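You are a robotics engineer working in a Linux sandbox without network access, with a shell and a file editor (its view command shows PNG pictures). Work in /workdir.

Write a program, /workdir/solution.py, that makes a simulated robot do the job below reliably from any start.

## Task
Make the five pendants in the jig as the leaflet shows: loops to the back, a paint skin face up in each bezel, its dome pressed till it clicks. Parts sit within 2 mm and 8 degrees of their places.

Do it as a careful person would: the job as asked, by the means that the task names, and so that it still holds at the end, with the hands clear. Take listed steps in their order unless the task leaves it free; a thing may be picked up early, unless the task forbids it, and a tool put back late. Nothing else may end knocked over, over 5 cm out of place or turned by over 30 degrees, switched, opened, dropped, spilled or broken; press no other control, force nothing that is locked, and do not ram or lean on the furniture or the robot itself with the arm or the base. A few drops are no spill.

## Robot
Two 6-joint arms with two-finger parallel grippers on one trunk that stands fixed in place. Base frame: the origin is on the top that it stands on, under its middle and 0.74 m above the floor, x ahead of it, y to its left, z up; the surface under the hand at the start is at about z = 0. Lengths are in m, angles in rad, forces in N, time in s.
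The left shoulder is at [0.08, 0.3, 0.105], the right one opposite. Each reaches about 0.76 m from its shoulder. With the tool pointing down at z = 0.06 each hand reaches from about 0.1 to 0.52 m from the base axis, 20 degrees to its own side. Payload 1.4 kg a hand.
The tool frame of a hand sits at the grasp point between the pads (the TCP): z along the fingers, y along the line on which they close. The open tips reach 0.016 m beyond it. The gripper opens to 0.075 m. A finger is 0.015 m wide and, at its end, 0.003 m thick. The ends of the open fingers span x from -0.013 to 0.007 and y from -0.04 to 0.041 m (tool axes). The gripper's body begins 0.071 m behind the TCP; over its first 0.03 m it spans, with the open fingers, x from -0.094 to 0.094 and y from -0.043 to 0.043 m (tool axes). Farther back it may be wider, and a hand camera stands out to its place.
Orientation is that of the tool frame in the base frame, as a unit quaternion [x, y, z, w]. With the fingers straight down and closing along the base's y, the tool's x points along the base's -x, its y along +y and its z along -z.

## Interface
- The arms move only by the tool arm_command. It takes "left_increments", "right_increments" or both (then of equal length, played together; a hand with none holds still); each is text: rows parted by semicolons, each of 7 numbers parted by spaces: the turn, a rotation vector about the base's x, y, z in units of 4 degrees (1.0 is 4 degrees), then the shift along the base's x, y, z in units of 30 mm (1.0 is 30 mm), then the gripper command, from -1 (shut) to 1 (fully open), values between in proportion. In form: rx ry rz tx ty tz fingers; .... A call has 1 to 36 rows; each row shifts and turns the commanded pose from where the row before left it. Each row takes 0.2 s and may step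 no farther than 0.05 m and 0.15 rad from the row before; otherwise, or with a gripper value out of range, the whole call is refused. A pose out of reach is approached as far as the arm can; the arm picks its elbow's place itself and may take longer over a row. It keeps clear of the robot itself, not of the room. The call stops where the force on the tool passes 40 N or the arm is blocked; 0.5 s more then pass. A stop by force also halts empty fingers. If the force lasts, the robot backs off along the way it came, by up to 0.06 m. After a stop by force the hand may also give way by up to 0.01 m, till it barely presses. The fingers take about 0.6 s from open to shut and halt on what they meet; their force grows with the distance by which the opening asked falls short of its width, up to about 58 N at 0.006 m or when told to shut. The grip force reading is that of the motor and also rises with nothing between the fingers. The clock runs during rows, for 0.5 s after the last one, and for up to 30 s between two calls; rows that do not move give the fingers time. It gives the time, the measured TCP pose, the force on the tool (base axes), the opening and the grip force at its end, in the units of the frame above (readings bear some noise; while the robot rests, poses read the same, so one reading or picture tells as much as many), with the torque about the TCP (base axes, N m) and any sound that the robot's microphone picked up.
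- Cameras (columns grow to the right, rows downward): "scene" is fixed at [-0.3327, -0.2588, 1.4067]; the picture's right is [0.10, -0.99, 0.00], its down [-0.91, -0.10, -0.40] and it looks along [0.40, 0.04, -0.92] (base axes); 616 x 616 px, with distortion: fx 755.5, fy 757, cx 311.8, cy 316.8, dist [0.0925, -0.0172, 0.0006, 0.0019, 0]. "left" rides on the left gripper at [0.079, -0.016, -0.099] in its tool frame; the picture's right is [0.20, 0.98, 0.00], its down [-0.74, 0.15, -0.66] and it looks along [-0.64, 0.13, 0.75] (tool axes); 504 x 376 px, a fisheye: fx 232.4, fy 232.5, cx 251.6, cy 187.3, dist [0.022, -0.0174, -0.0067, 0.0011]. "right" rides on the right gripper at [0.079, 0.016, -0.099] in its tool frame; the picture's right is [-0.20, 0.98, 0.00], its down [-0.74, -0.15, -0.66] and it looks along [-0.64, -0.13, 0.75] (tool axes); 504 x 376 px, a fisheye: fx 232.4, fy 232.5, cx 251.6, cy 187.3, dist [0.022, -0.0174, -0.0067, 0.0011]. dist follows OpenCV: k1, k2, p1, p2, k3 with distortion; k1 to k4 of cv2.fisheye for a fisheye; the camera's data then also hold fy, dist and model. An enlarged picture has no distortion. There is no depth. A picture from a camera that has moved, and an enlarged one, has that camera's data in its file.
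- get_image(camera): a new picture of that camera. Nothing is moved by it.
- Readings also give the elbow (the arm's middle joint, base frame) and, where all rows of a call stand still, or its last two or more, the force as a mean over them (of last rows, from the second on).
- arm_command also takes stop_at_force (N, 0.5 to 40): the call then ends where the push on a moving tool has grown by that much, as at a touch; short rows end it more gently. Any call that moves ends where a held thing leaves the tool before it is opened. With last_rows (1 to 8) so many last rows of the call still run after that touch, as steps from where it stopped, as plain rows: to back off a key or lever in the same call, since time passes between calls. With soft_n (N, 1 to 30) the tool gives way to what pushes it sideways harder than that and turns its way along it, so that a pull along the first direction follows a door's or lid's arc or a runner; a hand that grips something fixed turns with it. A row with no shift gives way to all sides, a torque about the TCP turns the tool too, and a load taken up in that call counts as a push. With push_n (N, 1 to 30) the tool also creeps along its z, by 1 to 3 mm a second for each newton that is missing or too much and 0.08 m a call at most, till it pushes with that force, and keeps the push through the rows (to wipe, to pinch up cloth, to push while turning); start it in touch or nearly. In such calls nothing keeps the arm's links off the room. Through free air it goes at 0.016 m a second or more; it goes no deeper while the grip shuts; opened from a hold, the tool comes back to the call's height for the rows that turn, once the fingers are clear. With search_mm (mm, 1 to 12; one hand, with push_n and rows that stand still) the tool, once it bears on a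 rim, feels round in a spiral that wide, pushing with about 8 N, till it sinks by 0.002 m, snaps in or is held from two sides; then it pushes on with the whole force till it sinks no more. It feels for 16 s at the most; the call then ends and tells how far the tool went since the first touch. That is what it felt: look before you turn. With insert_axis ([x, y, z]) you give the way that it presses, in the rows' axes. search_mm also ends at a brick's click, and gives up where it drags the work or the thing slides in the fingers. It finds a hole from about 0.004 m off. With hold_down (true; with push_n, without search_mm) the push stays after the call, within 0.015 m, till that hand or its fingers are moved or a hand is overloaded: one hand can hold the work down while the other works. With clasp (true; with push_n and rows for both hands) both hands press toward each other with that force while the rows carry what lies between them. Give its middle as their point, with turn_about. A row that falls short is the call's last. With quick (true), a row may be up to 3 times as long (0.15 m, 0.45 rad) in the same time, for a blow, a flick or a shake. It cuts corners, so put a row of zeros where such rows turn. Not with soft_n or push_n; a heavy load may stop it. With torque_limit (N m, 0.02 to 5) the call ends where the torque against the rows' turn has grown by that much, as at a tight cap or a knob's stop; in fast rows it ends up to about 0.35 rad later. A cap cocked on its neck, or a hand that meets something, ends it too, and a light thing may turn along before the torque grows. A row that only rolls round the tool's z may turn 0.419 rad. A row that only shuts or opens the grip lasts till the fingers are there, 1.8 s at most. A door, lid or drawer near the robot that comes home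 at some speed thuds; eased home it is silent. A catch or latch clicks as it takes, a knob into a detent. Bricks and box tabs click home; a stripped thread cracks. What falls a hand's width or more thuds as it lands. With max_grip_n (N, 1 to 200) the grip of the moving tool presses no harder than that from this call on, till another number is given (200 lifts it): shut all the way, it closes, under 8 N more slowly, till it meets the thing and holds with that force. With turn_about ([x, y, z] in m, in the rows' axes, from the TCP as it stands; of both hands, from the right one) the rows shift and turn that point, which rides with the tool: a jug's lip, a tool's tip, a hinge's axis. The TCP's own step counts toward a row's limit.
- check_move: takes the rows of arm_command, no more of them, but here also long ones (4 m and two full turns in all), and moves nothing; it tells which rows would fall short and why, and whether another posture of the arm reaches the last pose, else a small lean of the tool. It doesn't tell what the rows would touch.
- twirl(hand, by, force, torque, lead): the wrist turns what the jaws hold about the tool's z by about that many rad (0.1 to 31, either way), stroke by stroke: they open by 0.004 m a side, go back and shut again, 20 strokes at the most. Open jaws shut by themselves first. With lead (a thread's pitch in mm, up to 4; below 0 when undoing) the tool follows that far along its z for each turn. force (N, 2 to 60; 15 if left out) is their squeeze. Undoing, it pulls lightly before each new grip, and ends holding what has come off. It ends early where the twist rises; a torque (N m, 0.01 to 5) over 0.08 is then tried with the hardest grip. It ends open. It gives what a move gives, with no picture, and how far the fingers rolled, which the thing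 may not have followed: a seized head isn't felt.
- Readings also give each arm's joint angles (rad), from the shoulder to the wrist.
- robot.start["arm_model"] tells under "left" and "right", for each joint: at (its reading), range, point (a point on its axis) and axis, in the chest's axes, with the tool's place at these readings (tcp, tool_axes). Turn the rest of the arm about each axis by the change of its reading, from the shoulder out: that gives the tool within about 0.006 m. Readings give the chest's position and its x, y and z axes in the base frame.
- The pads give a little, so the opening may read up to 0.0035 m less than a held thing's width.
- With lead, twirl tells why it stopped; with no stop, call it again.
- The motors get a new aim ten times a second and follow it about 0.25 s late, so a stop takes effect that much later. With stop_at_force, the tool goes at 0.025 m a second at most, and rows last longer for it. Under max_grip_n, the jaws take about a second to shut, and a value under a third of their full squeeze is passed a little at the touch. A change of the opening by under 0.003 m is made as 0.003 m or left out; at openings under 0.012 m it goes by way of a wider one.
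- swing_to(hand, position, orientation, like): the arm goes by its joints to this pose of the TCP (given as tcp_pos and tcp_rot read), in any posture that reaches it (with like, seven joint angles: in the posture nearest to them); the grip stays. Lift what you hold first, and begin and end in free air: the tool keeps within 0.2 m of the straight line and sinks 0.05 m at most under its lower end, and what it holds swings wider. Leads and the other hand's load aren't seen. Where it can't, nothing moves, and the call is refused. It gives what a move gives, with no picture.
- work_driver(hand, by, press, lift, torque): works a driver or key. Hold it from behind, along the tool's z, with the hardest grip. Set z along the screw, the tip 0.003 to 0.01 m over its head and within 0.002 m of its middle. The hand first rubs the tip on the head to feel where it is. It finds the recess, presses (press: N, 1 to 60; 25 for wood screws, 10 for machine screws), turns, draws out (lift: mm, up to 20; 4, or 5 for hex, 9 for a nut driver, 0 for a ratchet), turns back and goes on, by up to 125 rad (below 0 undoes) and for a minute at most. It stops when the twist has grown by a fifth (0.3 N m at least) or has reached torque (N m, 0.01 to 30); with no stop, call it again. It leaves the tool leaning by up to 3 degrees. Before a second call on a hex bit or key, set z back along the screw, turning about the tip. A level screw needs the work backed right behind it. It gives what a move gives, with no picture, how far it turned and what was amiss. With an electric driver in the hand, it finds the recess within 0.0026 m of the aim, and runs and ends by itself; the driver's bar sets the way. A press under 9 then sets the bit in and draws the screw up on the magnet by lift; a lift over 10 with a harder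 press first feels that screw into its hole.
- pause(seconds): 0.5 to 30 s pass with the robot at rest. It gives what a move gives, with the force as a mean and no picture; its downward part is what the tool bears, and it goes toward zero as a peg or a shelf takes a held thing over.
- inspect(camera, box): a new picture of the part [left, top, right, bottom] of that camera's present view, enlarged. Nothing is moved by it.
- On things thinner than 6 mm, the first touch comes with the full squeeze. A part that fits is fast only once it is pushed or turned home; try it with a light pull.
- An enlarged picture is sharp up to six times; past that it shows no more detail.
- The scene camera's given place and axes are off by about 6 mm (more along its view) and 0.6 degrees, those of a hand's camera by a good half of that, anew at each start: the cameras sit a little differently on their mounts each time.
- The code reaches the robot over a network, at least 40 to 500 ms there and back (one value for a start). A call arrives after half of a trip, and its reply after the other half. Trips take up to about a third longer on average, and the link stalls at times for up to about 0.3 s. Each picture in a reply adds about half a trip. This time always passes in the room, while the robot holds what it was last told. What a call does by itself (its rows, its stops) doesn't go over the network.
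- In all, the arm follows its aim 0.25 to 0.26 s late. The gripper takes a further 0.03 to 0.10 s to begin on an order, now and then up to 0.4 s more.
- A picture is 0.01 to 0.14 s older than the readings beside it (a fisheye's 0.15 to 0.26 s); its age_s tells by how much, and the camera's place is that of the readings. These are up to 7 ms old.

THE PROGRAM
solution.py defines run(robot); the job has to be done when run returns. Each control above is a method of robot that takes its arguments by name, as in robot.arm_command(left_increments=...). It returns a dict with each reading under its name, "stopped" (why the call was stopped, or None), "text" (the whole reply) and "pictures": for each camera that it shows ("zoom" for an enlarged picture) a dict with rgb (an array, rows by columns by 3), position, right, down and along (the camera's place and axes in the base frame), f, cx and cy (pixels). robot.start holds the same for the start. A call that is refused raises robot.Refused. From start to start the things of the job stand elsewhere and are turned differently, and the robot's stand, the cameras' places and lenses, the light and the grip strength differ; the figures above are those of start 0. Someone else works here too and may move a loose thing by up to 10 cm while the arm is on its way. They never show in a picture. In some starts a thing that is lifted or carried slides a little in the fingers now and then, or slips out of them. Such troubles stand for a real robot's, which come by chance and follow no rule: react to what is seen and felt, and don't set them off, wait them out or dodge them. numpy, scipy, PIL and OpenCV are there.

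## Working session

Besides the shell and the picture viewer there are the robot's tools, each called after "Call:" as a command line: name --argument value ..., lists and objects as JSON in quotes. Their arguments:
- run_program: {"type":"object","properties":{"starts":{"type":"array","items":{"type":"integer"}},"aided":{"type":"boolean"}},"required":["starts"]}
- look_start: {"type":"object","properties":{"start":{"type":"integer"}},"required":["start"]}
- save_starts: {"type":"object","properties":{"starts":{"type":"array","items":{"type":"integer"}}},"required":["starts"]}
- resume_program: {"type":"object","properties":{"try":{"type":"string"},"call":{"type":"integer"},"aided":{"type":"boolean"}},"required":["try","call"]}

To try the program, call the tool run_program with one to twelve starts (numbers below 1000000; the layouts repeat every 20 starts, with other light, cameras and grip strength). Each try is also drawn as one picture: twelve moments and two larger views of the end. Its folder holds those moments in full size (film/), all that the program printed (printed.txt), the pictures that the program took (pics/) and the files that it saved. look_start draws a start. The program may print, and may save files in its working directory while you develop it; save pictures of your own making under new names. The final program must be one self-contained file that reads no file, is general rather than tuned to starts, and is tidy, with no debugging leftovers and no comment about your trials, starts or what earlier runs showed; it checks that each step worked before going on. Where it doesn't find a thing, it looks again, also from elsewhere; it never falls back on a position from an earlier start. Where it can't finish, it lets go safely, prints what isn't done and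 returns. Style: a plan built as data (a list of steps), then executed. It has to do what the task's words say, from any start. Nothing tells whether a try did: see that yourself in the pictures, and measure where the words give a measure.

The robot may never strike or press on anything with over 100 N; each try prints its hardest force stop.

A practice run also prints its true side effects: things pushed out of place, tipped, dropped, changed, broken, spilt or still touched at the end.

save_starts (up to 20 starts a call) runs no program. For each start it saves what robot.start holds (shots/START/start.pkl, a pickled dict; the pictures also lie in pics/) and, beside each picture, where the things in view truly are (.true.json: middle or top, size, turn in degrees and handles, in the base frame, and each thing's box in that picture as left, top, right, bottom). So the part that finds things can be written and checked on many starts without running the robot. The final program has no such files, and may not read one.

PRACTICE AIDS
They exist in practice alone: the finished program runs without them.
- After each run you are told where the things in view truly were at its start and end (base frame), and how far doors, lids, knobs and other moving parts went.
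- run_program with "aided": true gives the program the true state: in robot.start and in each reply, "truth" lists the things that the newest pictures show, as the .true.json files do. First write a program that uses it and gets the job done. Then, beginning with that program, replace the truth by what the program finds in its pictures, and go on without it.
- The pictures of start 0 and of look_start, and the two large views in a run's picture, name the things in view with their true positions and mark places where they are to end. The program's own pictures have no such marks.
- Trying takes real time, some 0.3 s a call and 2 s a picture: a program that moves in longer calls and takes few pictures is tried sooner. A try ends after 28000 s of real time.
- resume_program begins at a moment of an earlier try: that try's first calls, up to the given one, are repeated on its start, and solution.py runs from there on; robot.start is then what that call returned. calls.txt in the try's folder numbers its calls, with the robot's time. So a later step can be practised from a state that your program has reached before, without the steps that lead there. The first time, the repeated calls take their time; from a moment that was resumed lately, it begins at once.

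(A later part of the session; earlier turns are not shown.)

View /workdir/dev/a.png

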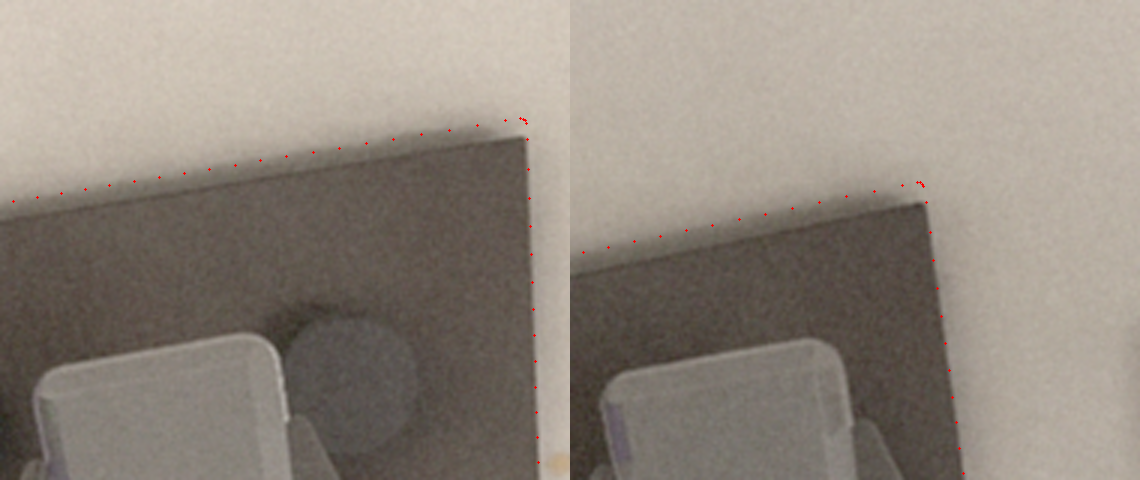

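```bash
cd /workdir; wc -l src/*.py; ls keep | tail -3; cat dev/sk.py; cat dev/q9.py
```

```text
    90 src/a_head.py
   242 src/b_kit.py
   173 src/c_vision.py
   324 src/d_arm.py
   512 src/e_bench.py
   696 src/f_work.py
    67 src/g_plan.py
  2104 total
053
054
pre_flip
from lib import *
def load(s):
    p=Picture(dict(rgb=cv2.imdecode(s['rgb'],1),f=s['f'],cx=s['centre'][0],cy=s['centre'][1],right=s['camera'][:3,0],down=s['camera'][:3,1],along=s['camera'][:3,2],position=s['camera'][:3,3]))
    p.hidden=np.frombuffer(zlib.decompress(s['hidden']),np.uint8).reshape(p.hidden.shape).copy()
    a=object.__new__(Arm); a.__dict__.update(s['arm'])
    F=Fixture("jig", JIG_AND_PLATE, JIG_PLATE, JIG_TOP, JIG_TOP, 1.5 * MM, 0.6, 0.78) if s['name']=='jig' else Fixture("board", BOARD, BOARD_PLATE, 0.0, BOARD_TOP, 3 * MM, 0.84, 0.97)
    F.place=s['place']; return p,a,F
ALL={(s['run'][9:],s['i']):s for f in sorted(glob.glob('seeks/*.pkl')) for s in pickle.load(open(f,'rb'))}
def draw(p,F,P):
    im=np.ascontiguousarray((255*(p.rgb/255)**.6).astype(np.uint8))
    for u in seen_edges(p,F.model,P)[1]: cv2.circle(im,tuple((u+.5).astype(int).tolist()),2,(255,0,0),-1)
    return im
if __name__=='__main__':
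    ims=[]
    for k in sys.argv[1:]:
        r,i=k.split(':'); s=ALL[r,int(i)]; p,a,F=load(s); ims.append((k+' %.2f'%s['fit'][1],draw(p,F,s['fit'][0])))
    sheet(ims,'a.png',3,0.75)
# grab the inputs of seek at given calls
import replay as RP
from lib import *
import lib,sys,copy
run=sys.argv[1]; last=int(sys.argv[2]); out=[]
def hook(G,rob):
    F=G['Fixture']; s=F.seek
    def seek(self,picture,arm):
        f=s(self,picture,arm)
        out.append(dict(run=run,i=rob.i-1,name=self.name,place=self.place.copy(),rgb=cv2.imencode('.png',picture.rgb.astype(np.uint8))[1],f=picture.f,centre=picture.centre,camera=picture.camera.copy(),hidden=zlib.compress(picture.hidden.tobytes()),
            arm={k:copy.deepcopy(v) for k,v in arm.__dict__.items() if k!='robot'},fit=tuple(f)))
        return f
    F.seek=seek
RP.replay(run,10**9,last,hook=hook)
os.makedirs('seeks',exist_ok=True); pickle.dump(out,open(f'seeks/{run}.pkl','wb')); print(run,len(out))
```

```bash
cd /workdir; cat src/e_bench.py
```

```text
# ------------------------------------------------------------------ what is where

COLOURS = {"gold": (1, 0.76, 0.24), "copper": (1, 0.52, 0.28), "silver": (1, 1, 1), "clear": (1, 1, 1),
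           "orange": (1, 0.55, 0.28), "purple": (0.63, 0.48, 1), "pink": (1, 0.35, 0.65),
           "green": (0.5, 1, 0.48), "blue": (0.38, 0.54, 1)}
BACKING = (1, 0.84, 0.62)       # the colour of a skin's back
COLOURLESS = ("silver", "clear")
LEVELS = (0.0, BOARD_TOP, POST_TOP)     # the jig's top is about as high as the posts
SURE, FAIR, LIKELY, FAINT = 0.82, 0.64, 0.52, 0.42      # shares of a part's edges that agree with a picture


def tilts(*sizes):
    """No tilt, then tilts of these many degrees toward six sides."""
    return [np.eye(4)] + [twist([size * DEG * np.cos(way), size * DEG * np.sin(way), 0, 0, 0, 0])
                          for size in sizes for way in np.arange(6) * np.pi / 3]


def ring(place, radius):
    angles = np.arange(12) * np.pi / 6
    return place[:3, 3] + radius * np.c_[np.cos(angles), np.sin(angles), 0 * angles]


def is_dark_plate(picture, place):
    inside, outside = (picture.sample(picture.rgb, picture.project(
        apply(place, Contour(BOARD_PLATE, [(growth, 0)], step=8).rings)))[0].mean(1) for growth in (-8, 14))
    return np.percentile(inside, 70) < 0.6 * np.median(outside)


def tints(colours):
    return colours / colours.max(-1, keepdims=True)


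def vivid_share(tinted):
    """How many of these tints are those of bare paint or metal."""
    return np.mean(tinted.min(1) < 0.48)


def bears_out_side(picture, part, place):
    """Whether a fallen bezel lies the way up that it is taken to: only right side up does its hollow show."""
    if part.kind != "bezel" or not part.fell:
        return True
    _, pixels, normals, signs = seen_edges(picture, hollow_model(part.shape), place)
    if len(pixels) < 8:
        return False
    strengths = edge_steps(picture, pixels, normals, signs, 0.5 * MM / picture.pixel_size(place[:3, 3]) + 1)[1]
    return (np.mean(strengths[:, 0] > 1.5 * picture.faint) > 0.6) != part.flipped


def turned_to_loop(picture, bezel, place):
    """A bezel's pose, turned if the picture shows its loop elsewhere."""
    model, sigma = loop_model(bezel.shape, bezel.flipped), spread(0.1, 2, 0.2, 0.1)
    (_, start), = match(picture, model, place, 0, np.arange(0, 2 * np.pi, bezel.shape.period or 3 * DEG), 0.5 * MM)
    here, there = (fit(picture, model, guess, sigma, 1 * MM) for guess in (place, start))
    if there.count > 15 and there.support > max(0.6, here.support + 0.2):
        return place @ pose(yaw=yaw_of(inv(place) @ there.pose))
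    return place


@dataclass(eq=False)
class Fixture:
    """The jig or a board."""
    name: str
    model: Model
    plate: Shape
    z: float            # the height of its model's origin
    top: float          # the height of its plate
    detail: float       # the size of its finest features
    fair: float         # a fit with this much support will do
    sure: float         # one with this much needs no second thought
    place: np.ndarray = None

    def distance(self, place):
        """How far a pose lies beyond the plate's edge."""
        beyond = np.abs((inv(self.place) @ place)[:2, 3]) - MM * np.add(self.plate.core, self.plate.radius)
        return np.linalg.norm(np.maximum(beyond, 0))

    def seek(self, picture, arm):
        """The likeliest fit in the picture of a hand that may be some way off, higher and tilted, too."""
        def vetted(found):
            return found if found.count > 40 and arm.believes(found.pose, self.place) else Fit(self.place, 0.0, 0)

        def merit(found):
            return found.support - (0 if found.support > self.sure else tilt_of(found.pose) / (100 * DEG))

        camera, pivot = picture.camera, arm.hand[:3, 3]
        best = vetted(fit(picture, self.model, self.place, spread(1, 2, 3, 2), 3 * MM))
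        for height, tilt in product((0, 12 * MM, -12 * MM), tilts(3, 6)):
            if best.support > self.sure:
                break
            error = pose(*pivot) @ raised(tilt, height) @ pose(*-pivot)
            picture.camera = error @ camera
            (_, start), = match(picture, self.model, self.place, 0.055, np.arange(-10, 11, 2) * DEG, self.detail)
            found = fit(picture, self.model, self.place, spread(3, 6, 30, 8), 3.6 * self.detail, start)
            found = vetted(found._replace(pose=inv(error) @ found.pose))
            if merit(found) > merit(best) + 0.02:
                best = found
        picture.camera = camera
        return best


@dataclass(eq=False)
class Part:
    """A bezel, skin or dome.  Its pose is kept against what it is on: a fixture, an arm or its bezel."""
    kind: str
    colour: str
    pendant: Pendant
    on: object = None
    local: np.ndarray = None
    missing: bool = True
    evidence: float = 1.0           # how clear its sighting was; 1 once it has been measured
    flipped: bool = False           # whether it is taken to lie upside down
    fell: bool = False              # whether it may have turned over unseen
    left_at: np.ndarray = None      # where it was when it last left a hand
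    done: set = field(default_factory=set)      # the actions that have been carried out on it

    @property
    def shape(self):
        return self.pendant.shape

    @property
    def name(self):
        return f"{self.colour} {self.shape.name} {self.kind}"

    @property
    def model(self):
        return part_model(self.kind, self.shape, self.flipped)

    @property
    def tint(self):
        return BACKING if self.flipped and self.kind == "skin" else COLOURS[self.colour]

    @property
    def growth(self):
        return WALL if self.kind == "bezel" else 0.0

    @property
    def period(self):
        return 2 * np.pi if self.kind == "bezel" else self.shape.period

    @property
    def place(self):
        return self.on.place @ self.local

    def set(self, place, on=None):
        self.on = on or self.on
        self.local = inv(self.on.place) @ place

    def sides(self):
        """The ways up that it is to be sought, the likelier first; a dome looks alike either way."""
        return [self, replace(self, flipped=not self.flipped)] if self.fell and self.kind != "dome" else [self]

    def width(self, turn):
        return self.shape.width(turn) + 2 * self.growth * MM

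    def solid(self, beyond=0.0):
        return apply(self.place, hull(self.shape, self.growth + beyond, 0, HEIGHTS[self.kind]))

    def turns(self, step, most=np.pi):
        """The turns, this far apart, at which it may look different."""
        count = int(min(most, self.period / 2) / step)
        return step * np.arange(-count, count + 1)

    def spread(self, tilt, yaw, xy, z):
        return spread(tilt, yaw if self.period else 0, xy, z)


class Bench:
    """The arms, the fixtures and the parts, and the ways of looking at them."""

    def __init__(self, robot):
        self.robot = robot
        self.arms = [Arm(robot, side) for side in ("left", "right")]
        self.scene = Picture(robot.start["pictures"]["scene"]).camera
        self.jig = Fixture("jig", JIG_AND_PLATE, JIG_PLATE, JIG_TOP, JIG_TOP, 1.5 * MM, 0.6, 0.78)
        self.boards = [Fixture("board", BOARD, BOARD_PLATE, 0.0, BOARD_TOP, 3 * MM, 0.84, 0.97) for _ in range(2)]
        self.fixtures = [self.jig, *self.boards]
        self.parts = ([Part("bezel", pendant.metal, pendant) for pendant in LEAFLET]
                      + [Part("skin", pendant.paint, pendant) for pendant in LEAFLET]
                      + [Part("dome", "clear", pendant) for pendant in LEAFLET])
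        self.misleading = []        # (name, pose) of sightings that a closer look did not bear out

    def bezel(self, part):
        return self.parts[LEAFLET.index(part.pendant)]

    def known(self, but=None):
        """The parts whose places are known, but for one and what lies in it."""
        unknown = [but] + [part for part in self.parts if part.missing]
        return [part for part in self.parts if part not in unknown and part.on not in unknown]

    def contents(self, part):
        return [other for other in self.parts if other.on is part]

    def held(self):
        return next((part for part in self.parts if part.on in self.arms), None)

    def release(self, part, place):
        """Notes that a part has left the hand at this pose."""
        part.set(place, self.nearest_fixture(place))
        part.left_at = place

    def lose(self, part):
        """Notes that a part is not where it was, so that it is sought again."""
        part.missing, part.fell = True, part.left_at is not None and not self.contents(part)
        part.done.clear()

    def doubt(self, part):
        """Gives up a sighting of a part, so that it is sought elsewhere."""
        self.misleading.append((part.name, part.place))
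        self.lose(part)

    def seat(self, part):
        """Where a part is to rest in the jig."""
        if part.kind == "bezel":
            return self.jig.place @ pose(*np.multiply(part.pendant.nest, MM))
        return self.bezel(part).place @ pose(z=FLOOR + (HEIGHTS["skin"] if part.kind == "dome" else 0))

    def posts(self):
        return [(board, pose(x, y, POST_TOP)) for board in self.boards for x, y in POSTS]

    def bare_posts(self, but=None):
        """The posts near which no part is known to be."""
        return [(board, post) for board, post in self.posts()
                if all(apart(other.place, board.place @ post) > 50 * MM for other in self.known(but))]

    def floor(self, place):
        """The height of the plate or the table under a pose."""
        return max([fixture.top for fixture in self.fixtures if fixture.distance(place) == 0], default=0.0)

    def level(self, place):
        """The height at which a part would lie at this pose."""
        on_post = any(apart(board.place @ post, place) < 10 * MM for board, post in self.posts())
        return POST_TOP if on_post else self.floor(place)

    def nearest_fixture(self, place):
        return min(self.fixtures, key=lambda fixture: fixture.distance(place))

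    def clear_of_leaflet(self, place):
        """Whether a pose keeps in front of the leaflet, which stands behind the jig."""
        return (inv(self.jig.place) @ place)[1, 3] < 0.1

    def obstacles(self, but):
        """Points on the edges of the plates and on the tops of the fences, the posts and the other parts."""
        return np.vstack([apply(self.jig.place, FENCE_POINTS)]
                         + [apply(levelled(fixture.place, fixture.top), hull(fixture.plate, 0, 0, 0))
                            for fixture in self.fixtures]
                         + [apply(board.place @ post, hull(POST, 0, 0, 0)) for board, post in self.posts()]
                         + [part.solid(-inset) for part in self.known(but) for inset in (0, 7)])

    # Searching

    def scene_view(self, place, radius):
        return enlarge(self.robot, "scene", self.scene, ring(levelled(place, 0), radius))

    def notice_fixture(self, picture, fixture, guess, radius):
        """Looks in one picture for a fixture within this distance of a guess."""
        guess = levelled(guess, fixture.z)
        cell, most = (2 * MM, 40) if fixture is self.jig else (4 * MM, 88)
        whole = len(fixture.model.edges(np.array([0, 0, 1.0]))[0])
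        for _, start in match(picture, fixture.model, guess, radius, np.arange(-most, most + 1, 4) * DEG, cell, 4):
            if any(other is not fixture and other.place is not None and apart(other.place, start) < 0.13
                   for other in self.fixtures):
                continue
            found = fit(picture, fixture.model, start, spread(2, 4, 10, 5), 8 * MM)
            if (found.support > 0.6 and found.support * found.count > 0.5 * whole
                    and (fixture is self.jig or is_dark_plate(picture, found.pose))):
                fixture.place = levelled(found.pose, fixture.z)
                return

    def sightings(self, picture, around, radius, levels):
        """What one picture shows near a pose: the part that fits best at each spot, its pose and its merit."""
        candidates, sought = [], [side for part in self.parts for side in part.sides()]
        for model, level in product(dict.fromkeys(part.model for part in sought), levels):
            alike = [part for part in sought if part.model is model]
            guess = pose(*around[:2, 3], level, -np.pi / 2)
            for score, start in match(picture, model, guess, radius, alike[0].turns(6 * DEG), 1.0 * MM, 6):
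                part = next((part for part in alike if score > 0.2 and self.stands_out(picture, part, start)), None)
                if part:
                    found = fit(picture, model, start, part.spread(3, 5, 3, 4), 2 * MM)
                    candidates.append((score * found.support, found, part))
        best = []
        for merit, found, part in sorted(candidates, key=lambda candidate: -candidate[0]):
            if (found.support > LIKELY and bears_out_side(picture, part, found.pose)
                    and all(apart(found.pose, place) > 25 * MM for _, place, _ in best)):
                best.append((part, found.pose, merit))
        return best

    def notice_parts(self, picture, around, radius, levels, on_posts=False):
        """Looks in one picture for the parts that are missing; a clearer or nearer sighting overrules another."""
        eye = picture.camera[:3, 3]
        for seen, place, merit in self.sightings(picture, around, radius, levels):
            ray = place[:3, 3] - eye
            place = pose(*(eye + ray * (self.level(place) - eye[2]) / ray[2]), yaw_of(place))
            evidence = merit * min(1, 0.5 / np.linalg.norm(ray))
            rivals = [other for other in self.known() if apart(other.place, place) < 20 * MM]
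            if ((self.level(place) == POST_TOP or not on_posts) and all(other.evidence < evidence for other in rivals)
                    and self.notice(seen, place, evidence)):
                for other in rivals:
                    other.missing = True

    def notice_stray(self, arm, part, around):
        """Looks closely, patch by patch, for a part that may have fallen aslant onto other things."""
        side, best = part, Fit(None, FAIR, 0)
        for x, y in sorted(product((-56 * MM, 0, 56 * MM), repeat=2), key=np.linalg.norm):
            patch = pose(x, y) @ around
            patch = levelled(patch, np.mean([self.floor(pose(*point)) for point in ring(patch, 20 * MM)]) + 4 * MM)
            picture = arm.view(ring(patch, 62 * MM))
            self.mask_others(picture, part)
            tried, found = self.measure_sides(picture, part, patch, (3, 10, 5, 5), 31 * MM, turn=np.pi)
            if (found.support > best.support and found.pose[2, 3] > self.floor(found.pose) - 8 * MM
                    and self.credible(tried, found.pose)):
                side, best = tried, found
            if best.support > SURE:
                break
        if best.count:
            self.notice(side, best.pose, best.support)

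    def find_standing(self, picture, part, around):
        """The pose at which one picture shows a part standing on its edge, or None."""
        self.mask_others(picture, part)
        model, best = standing_model(part.kind, part.shape), Fit(None, SURE, 0)
        for x, y in product(np.arange(-68, 69, 34) * MM, repeat=2):
            guess = pose(x, y) @ around
            (_, start), = match(picture, model, levelled(guess, self.floor(guess)), 18 * MM,
                                np.arange(0, 360, 9) * DEG, 1.0 * MM)
            found = fit(picture, model, start, spread(5, 6, 3, 2), 3 * MM)
            if found.support > best.support and found.count > 80 and self.clear_of_leaflet(found.pose):
                best = found
        return best.pose

    def credible(self, seen, place):
        """Whether a sighting is within reach, is not of a known part and has not misled twice."""
        return (sum(apart(at, place) < 15 * MM for name, at in self.misleading if name == seen.name) < 2
                and all(apart(other.place, place) > 30 * MM for other in self.known() if other.name == seen.name)
                and any(arm.radius(place) < arm.LONGEST for arm in self.arms))

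    def notice(self, seen, place, evidence):
        """Takes a credible sighting for a missing part of that look; tells whether there is one."""
        part = min((part for part in self.parts if part.missing and part.name == seen.name),
                   key=lambda part: part.pendant is not seen.pendant, default=None)
        if part is None or not self.credible(seen, place):
            return False
        part.set(place, self.nearest_fixture(place))
        part.missing, part.flipped, part.evidence = False, seen.flipped, evidence
        return True

    def face(self, part, place):
        """Points spread over what shows of a part's top."""
        height = HEIGHTS["skin"] if part.kind == "skin" else 5 * MM
        return apply(place, np.vstack([hull(part.shape, -inset, height, height) for inset in (3, 6, 9)]))

    def has_colour(self, picture, part, place):
        """Whether a part's top shows its colour; a sheen may grey half of a skin."""
        def agree(colours):
            own, *others = np.linalg.norm(tints(np.median(colours, 0)) - [part.tint, *COLOURS.values()], axis=1)
            return own < min(0.35, min(others) + 0.1)

        colours = picture.colours(self.face(part, place))
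        if colours is None:
            return False
        deepest = colours[np.argsort(tints(colours).min(1))[:int(0.4 * len(colours))]]
        return agree(colours) or part.kind == "skin" and agree(deepest)

    def may_be(self, picture, part, place):
        """Whether the colours at a pose allow for a part; what lies under a dome shows, but pale."""
        if part.kind != "dome":
            return self.has_colour(picture, part, place)
        colours = picture.colours(self.face(part, place))
        return colours is not None and vivid_share(tints(colours)) < 0.25

    def stands_out(self, picture, part, place):
        """Whether a part would look like this; on a dark board, brightness tells silver from glass."""
        around = picture.colours(apply(place, hull(part.shape, 9, 0, 0)))
        if around is None or not self.has_colour(picture, part, place):
            return False
        contrast = np.median(picture.colours(self.face(part, place)).mean(1)) / np.median(around.mean(1))
        if np.median(around) > 0.45 or part.colour not in COLOURLESS:
            return True
        return 1.1 < contrast < 3 if part.colour == "clear" else contrast > 1.6

    # Measuring

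    def mask(self, picture, parts):
        for part in parts:
            picture.hide(part.solid(0.3), margin=2)

    def mask_others(self, picture, part):
        """Hides what would pass for a stray part: other parts, but of those it may lie on only the edges."""
        others = self.known(part)
        self.mask(picture, [other for other in others if other.kind == "dome" or self.jig.distance(other.place) > 0])
        bezels = [(other.model, other.place) for other in others if other.kind == "bezel"]
        for model, place in [(JIG, self.jig.place), *bezels]:
            radius = int(0.9 * MM / picture.pixel_size(place[:3, 3])) + 1
            for pixel in seen_edges(picture, model, place)[1]:
                cv2.circle(picture.hidden, pixel.round().astype(int).tolist(), radius, 1, -1)

    def settle_on(self, arm, fixture, picture, found):
        """Takes over a fit of a fixture: for the arm's corrections, the fixture and the picture."""
        change = arm.learn(found.pose, fixture.place)
        fixture.place = levelled(change @ found.pose, fixture.z)
        picture.camera = change @ picture.camera

    def register(self, arm, fixture):
        """Measures the hand against a fixture that may be some way off; tells whether it was seen."""
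        picture = arm.view(apply(fixture.place, hull(fixture.plate, 30, 0, 0)))
        self.mask(picture, [part for part in self.known() if part.on is arm])
        found = fixture.seek(picture, arm)
        if found.support < fixture.fair:
            return False
        if abs(arm.slant[2] - yaw_of(inv(fixture.place) @ found.pose)) > arm.MOST_SLANT:     # it has been turned
            fixture.place = levelled(found.pose, fixture.z)
        self.settle_on(arm, fixture, picture, found)
        return True

    def view_nest(self, arm, part):
        """A picture of a part's nest; the hand is measured against the fences in it."""
        picture = arm.view(ring(self.seat(self.bezel(part)), 52 * MM))
        bare = picture.hidden.copy()
        self.mask(picture, self.known())
        found = fit(picture, JIG, self.jig.place, spread(1, 2, 5, 3), 3 * MM)
        if found.support < 0.75:
            (_, start), = match(picture, JIG, self.jig.place, 10 * MM, np.arange(-2, 3) * DEG, 1.0 * MM)
            found = max(found, fit(picture, JIG, self.jig.place, spread(1, 2, 5, 3), 3 * MM, start),
                        key=lambda tried: tried.support)
        if found.support < 0.55 or found.count < 25:
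            raise Trouble(f"the {arm.side} hand cannot make out the nest")
        self.settle_on(arm, self.jig, picture, found)
        picture.hidden = bare
        return picture

    def measure(self, picture, part, guess, sigma, radius, levels=(), turn=20 * DEG):
        """The best fit of a part within this distance and turn of a guess.

        sigma says how far off it is expected to be.  Where the picture does not bear that out,
        the part is also tried aslant and at these other levels.  In a wide search its colour has to agree.
        """
        model = part.model
        by_colour = radius > 10 * MM and not part.done and not self.contents(part)
        guesses = 3 if by_colour and part.fell else 1

        def upright():
            yield fit(picture, model, guess, part.spread(*sigma), min(radius, 2 * MM))
            for _, start in match(picture, model, guess, radius, part.turns(3 * DEG, turn), 0.6 * MM, guesses):
                yield fit(picture, model, start, part.spread(*sigma), 1.5 * MM)
            if part.on in self.arms:
                yield fit(picture, model, raised(guess, -2.5 * MM), part.spread(*sigma), 2 * MM)

        def aslant():
            turns = part.turns(6 * DEG, turn + 12 * DEG)
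            for tilt, base in product(tilts(11, 23), [guess] + [levelled(guess, z) for z in levels]):
                for _, start in match(picture, model, base @ tilt, radius + 3 * MM, turns, 0.9 * MM, guesses):
                    yield fit(picture, model, start, part.spread(8, 8, 5, 5), 3 * MM)

        def best_of(fits):
            best = Fit(guess, 0.0, 0)
            for found in fits:
                if (found.support > best.support + 0.03 and found.support * found.count > 40
                        and bears_out_side(picture, part, found.pose)
                        and (not by_colour or self.may_be(picture, part, found.pose))):
                    best = found
                if best.support > SURE:
                    break
            return best

        best = best_of(upright())
        if best.support < (SURE if part.fell else FAIR):
            other = best_of(aslant())
            best = other if other.support > max(best.support + 0.12, FAIR) else best
        if best.support > LIKELY and part.kind == "bezel":
            best = best._replace(pose=turned_to_loop(picture, part, best.pose))
        return best

    def measure_sides(self, picture, part, *bounds, **options):
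        """Measures a part each way up that it may lie; gives the way that fits best, and that fit."""
        fits = []
        for side in part.sides():
            if not fits or fits[0][1].support <= SURE:
                fits.append((side, self.measure(picture, side, *bounds, **options)))
        return max(fits, key=lambda tried: tried[1].support)

    def locate(self, picture, part, *bounds, **options):
        """Measures a part near its last pose; tells whether it is there."""
        side, found = self.measure_sides(picture, part, part.place, *bounds, **options)
        if found.support > LIKELY:
            part.set(found.pose)
            part.flipped, part.evidence = side.flipped, 1.0
        return found.support > LIKELY

    def band(self, picture, bezel, rings, side=0):
        """The tints on rings in a bezel, all round or on its near (1) or far (-1) side; None if hidden."""
        toward = side * apply(inv(bezel.place), picture.camera[:3, 3])[:2] if side else None
        points = Contour(bezel.shape, rings, toward=toward, cone=0.5).rings.reshape(-1, 3)
        colours = picture.colours(apply(bezel.place, points))
        if colours is None:
            raise Trouble(f"the {bezel.name} is hidden")
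        return tints(colours)

    def is_glazed(self, picture, dome):
        """Whether a bezel's opening looks pale under its dome: all of it, unless the dome may lie upside down."""
        rings = [(-inset, RIM / MM) for inset in ((7, 11) if dome.fell else (1, 2, 4, 7, 11))]
        return vivid_share(self.band(picture, self.bezel(dome), rings)) < 0.06

    def lies_flat(self, picture, skin):
        """Whether a skin's paint covers its bezel's floor up to the far wall, and none of the rim."""
        bezel = self.bezel(skin)
        paint = np.median(self.band(picture, bezel, [(-inset, RIM / MM) for inset in (5, 8, 11)]), 0)
        metal = np.array(COLOURS[bezel.colour])
        floor, rim = (np.mean((band - (paint + metal) / 2) @ (paint - metal) > 0)
                      for band in (self.band(picture, bezel, [(-1.6, (FLOOR + HEIGHTS["skin"]) / MM)], -1),
                                   self.band(picture, bezel, [(1.6, RIM / MM)])))
        return np.linalg.norm(paint - COLOURS[skin.colour]) < 0.4 and floor > 0.8 and rim < 0.08
```

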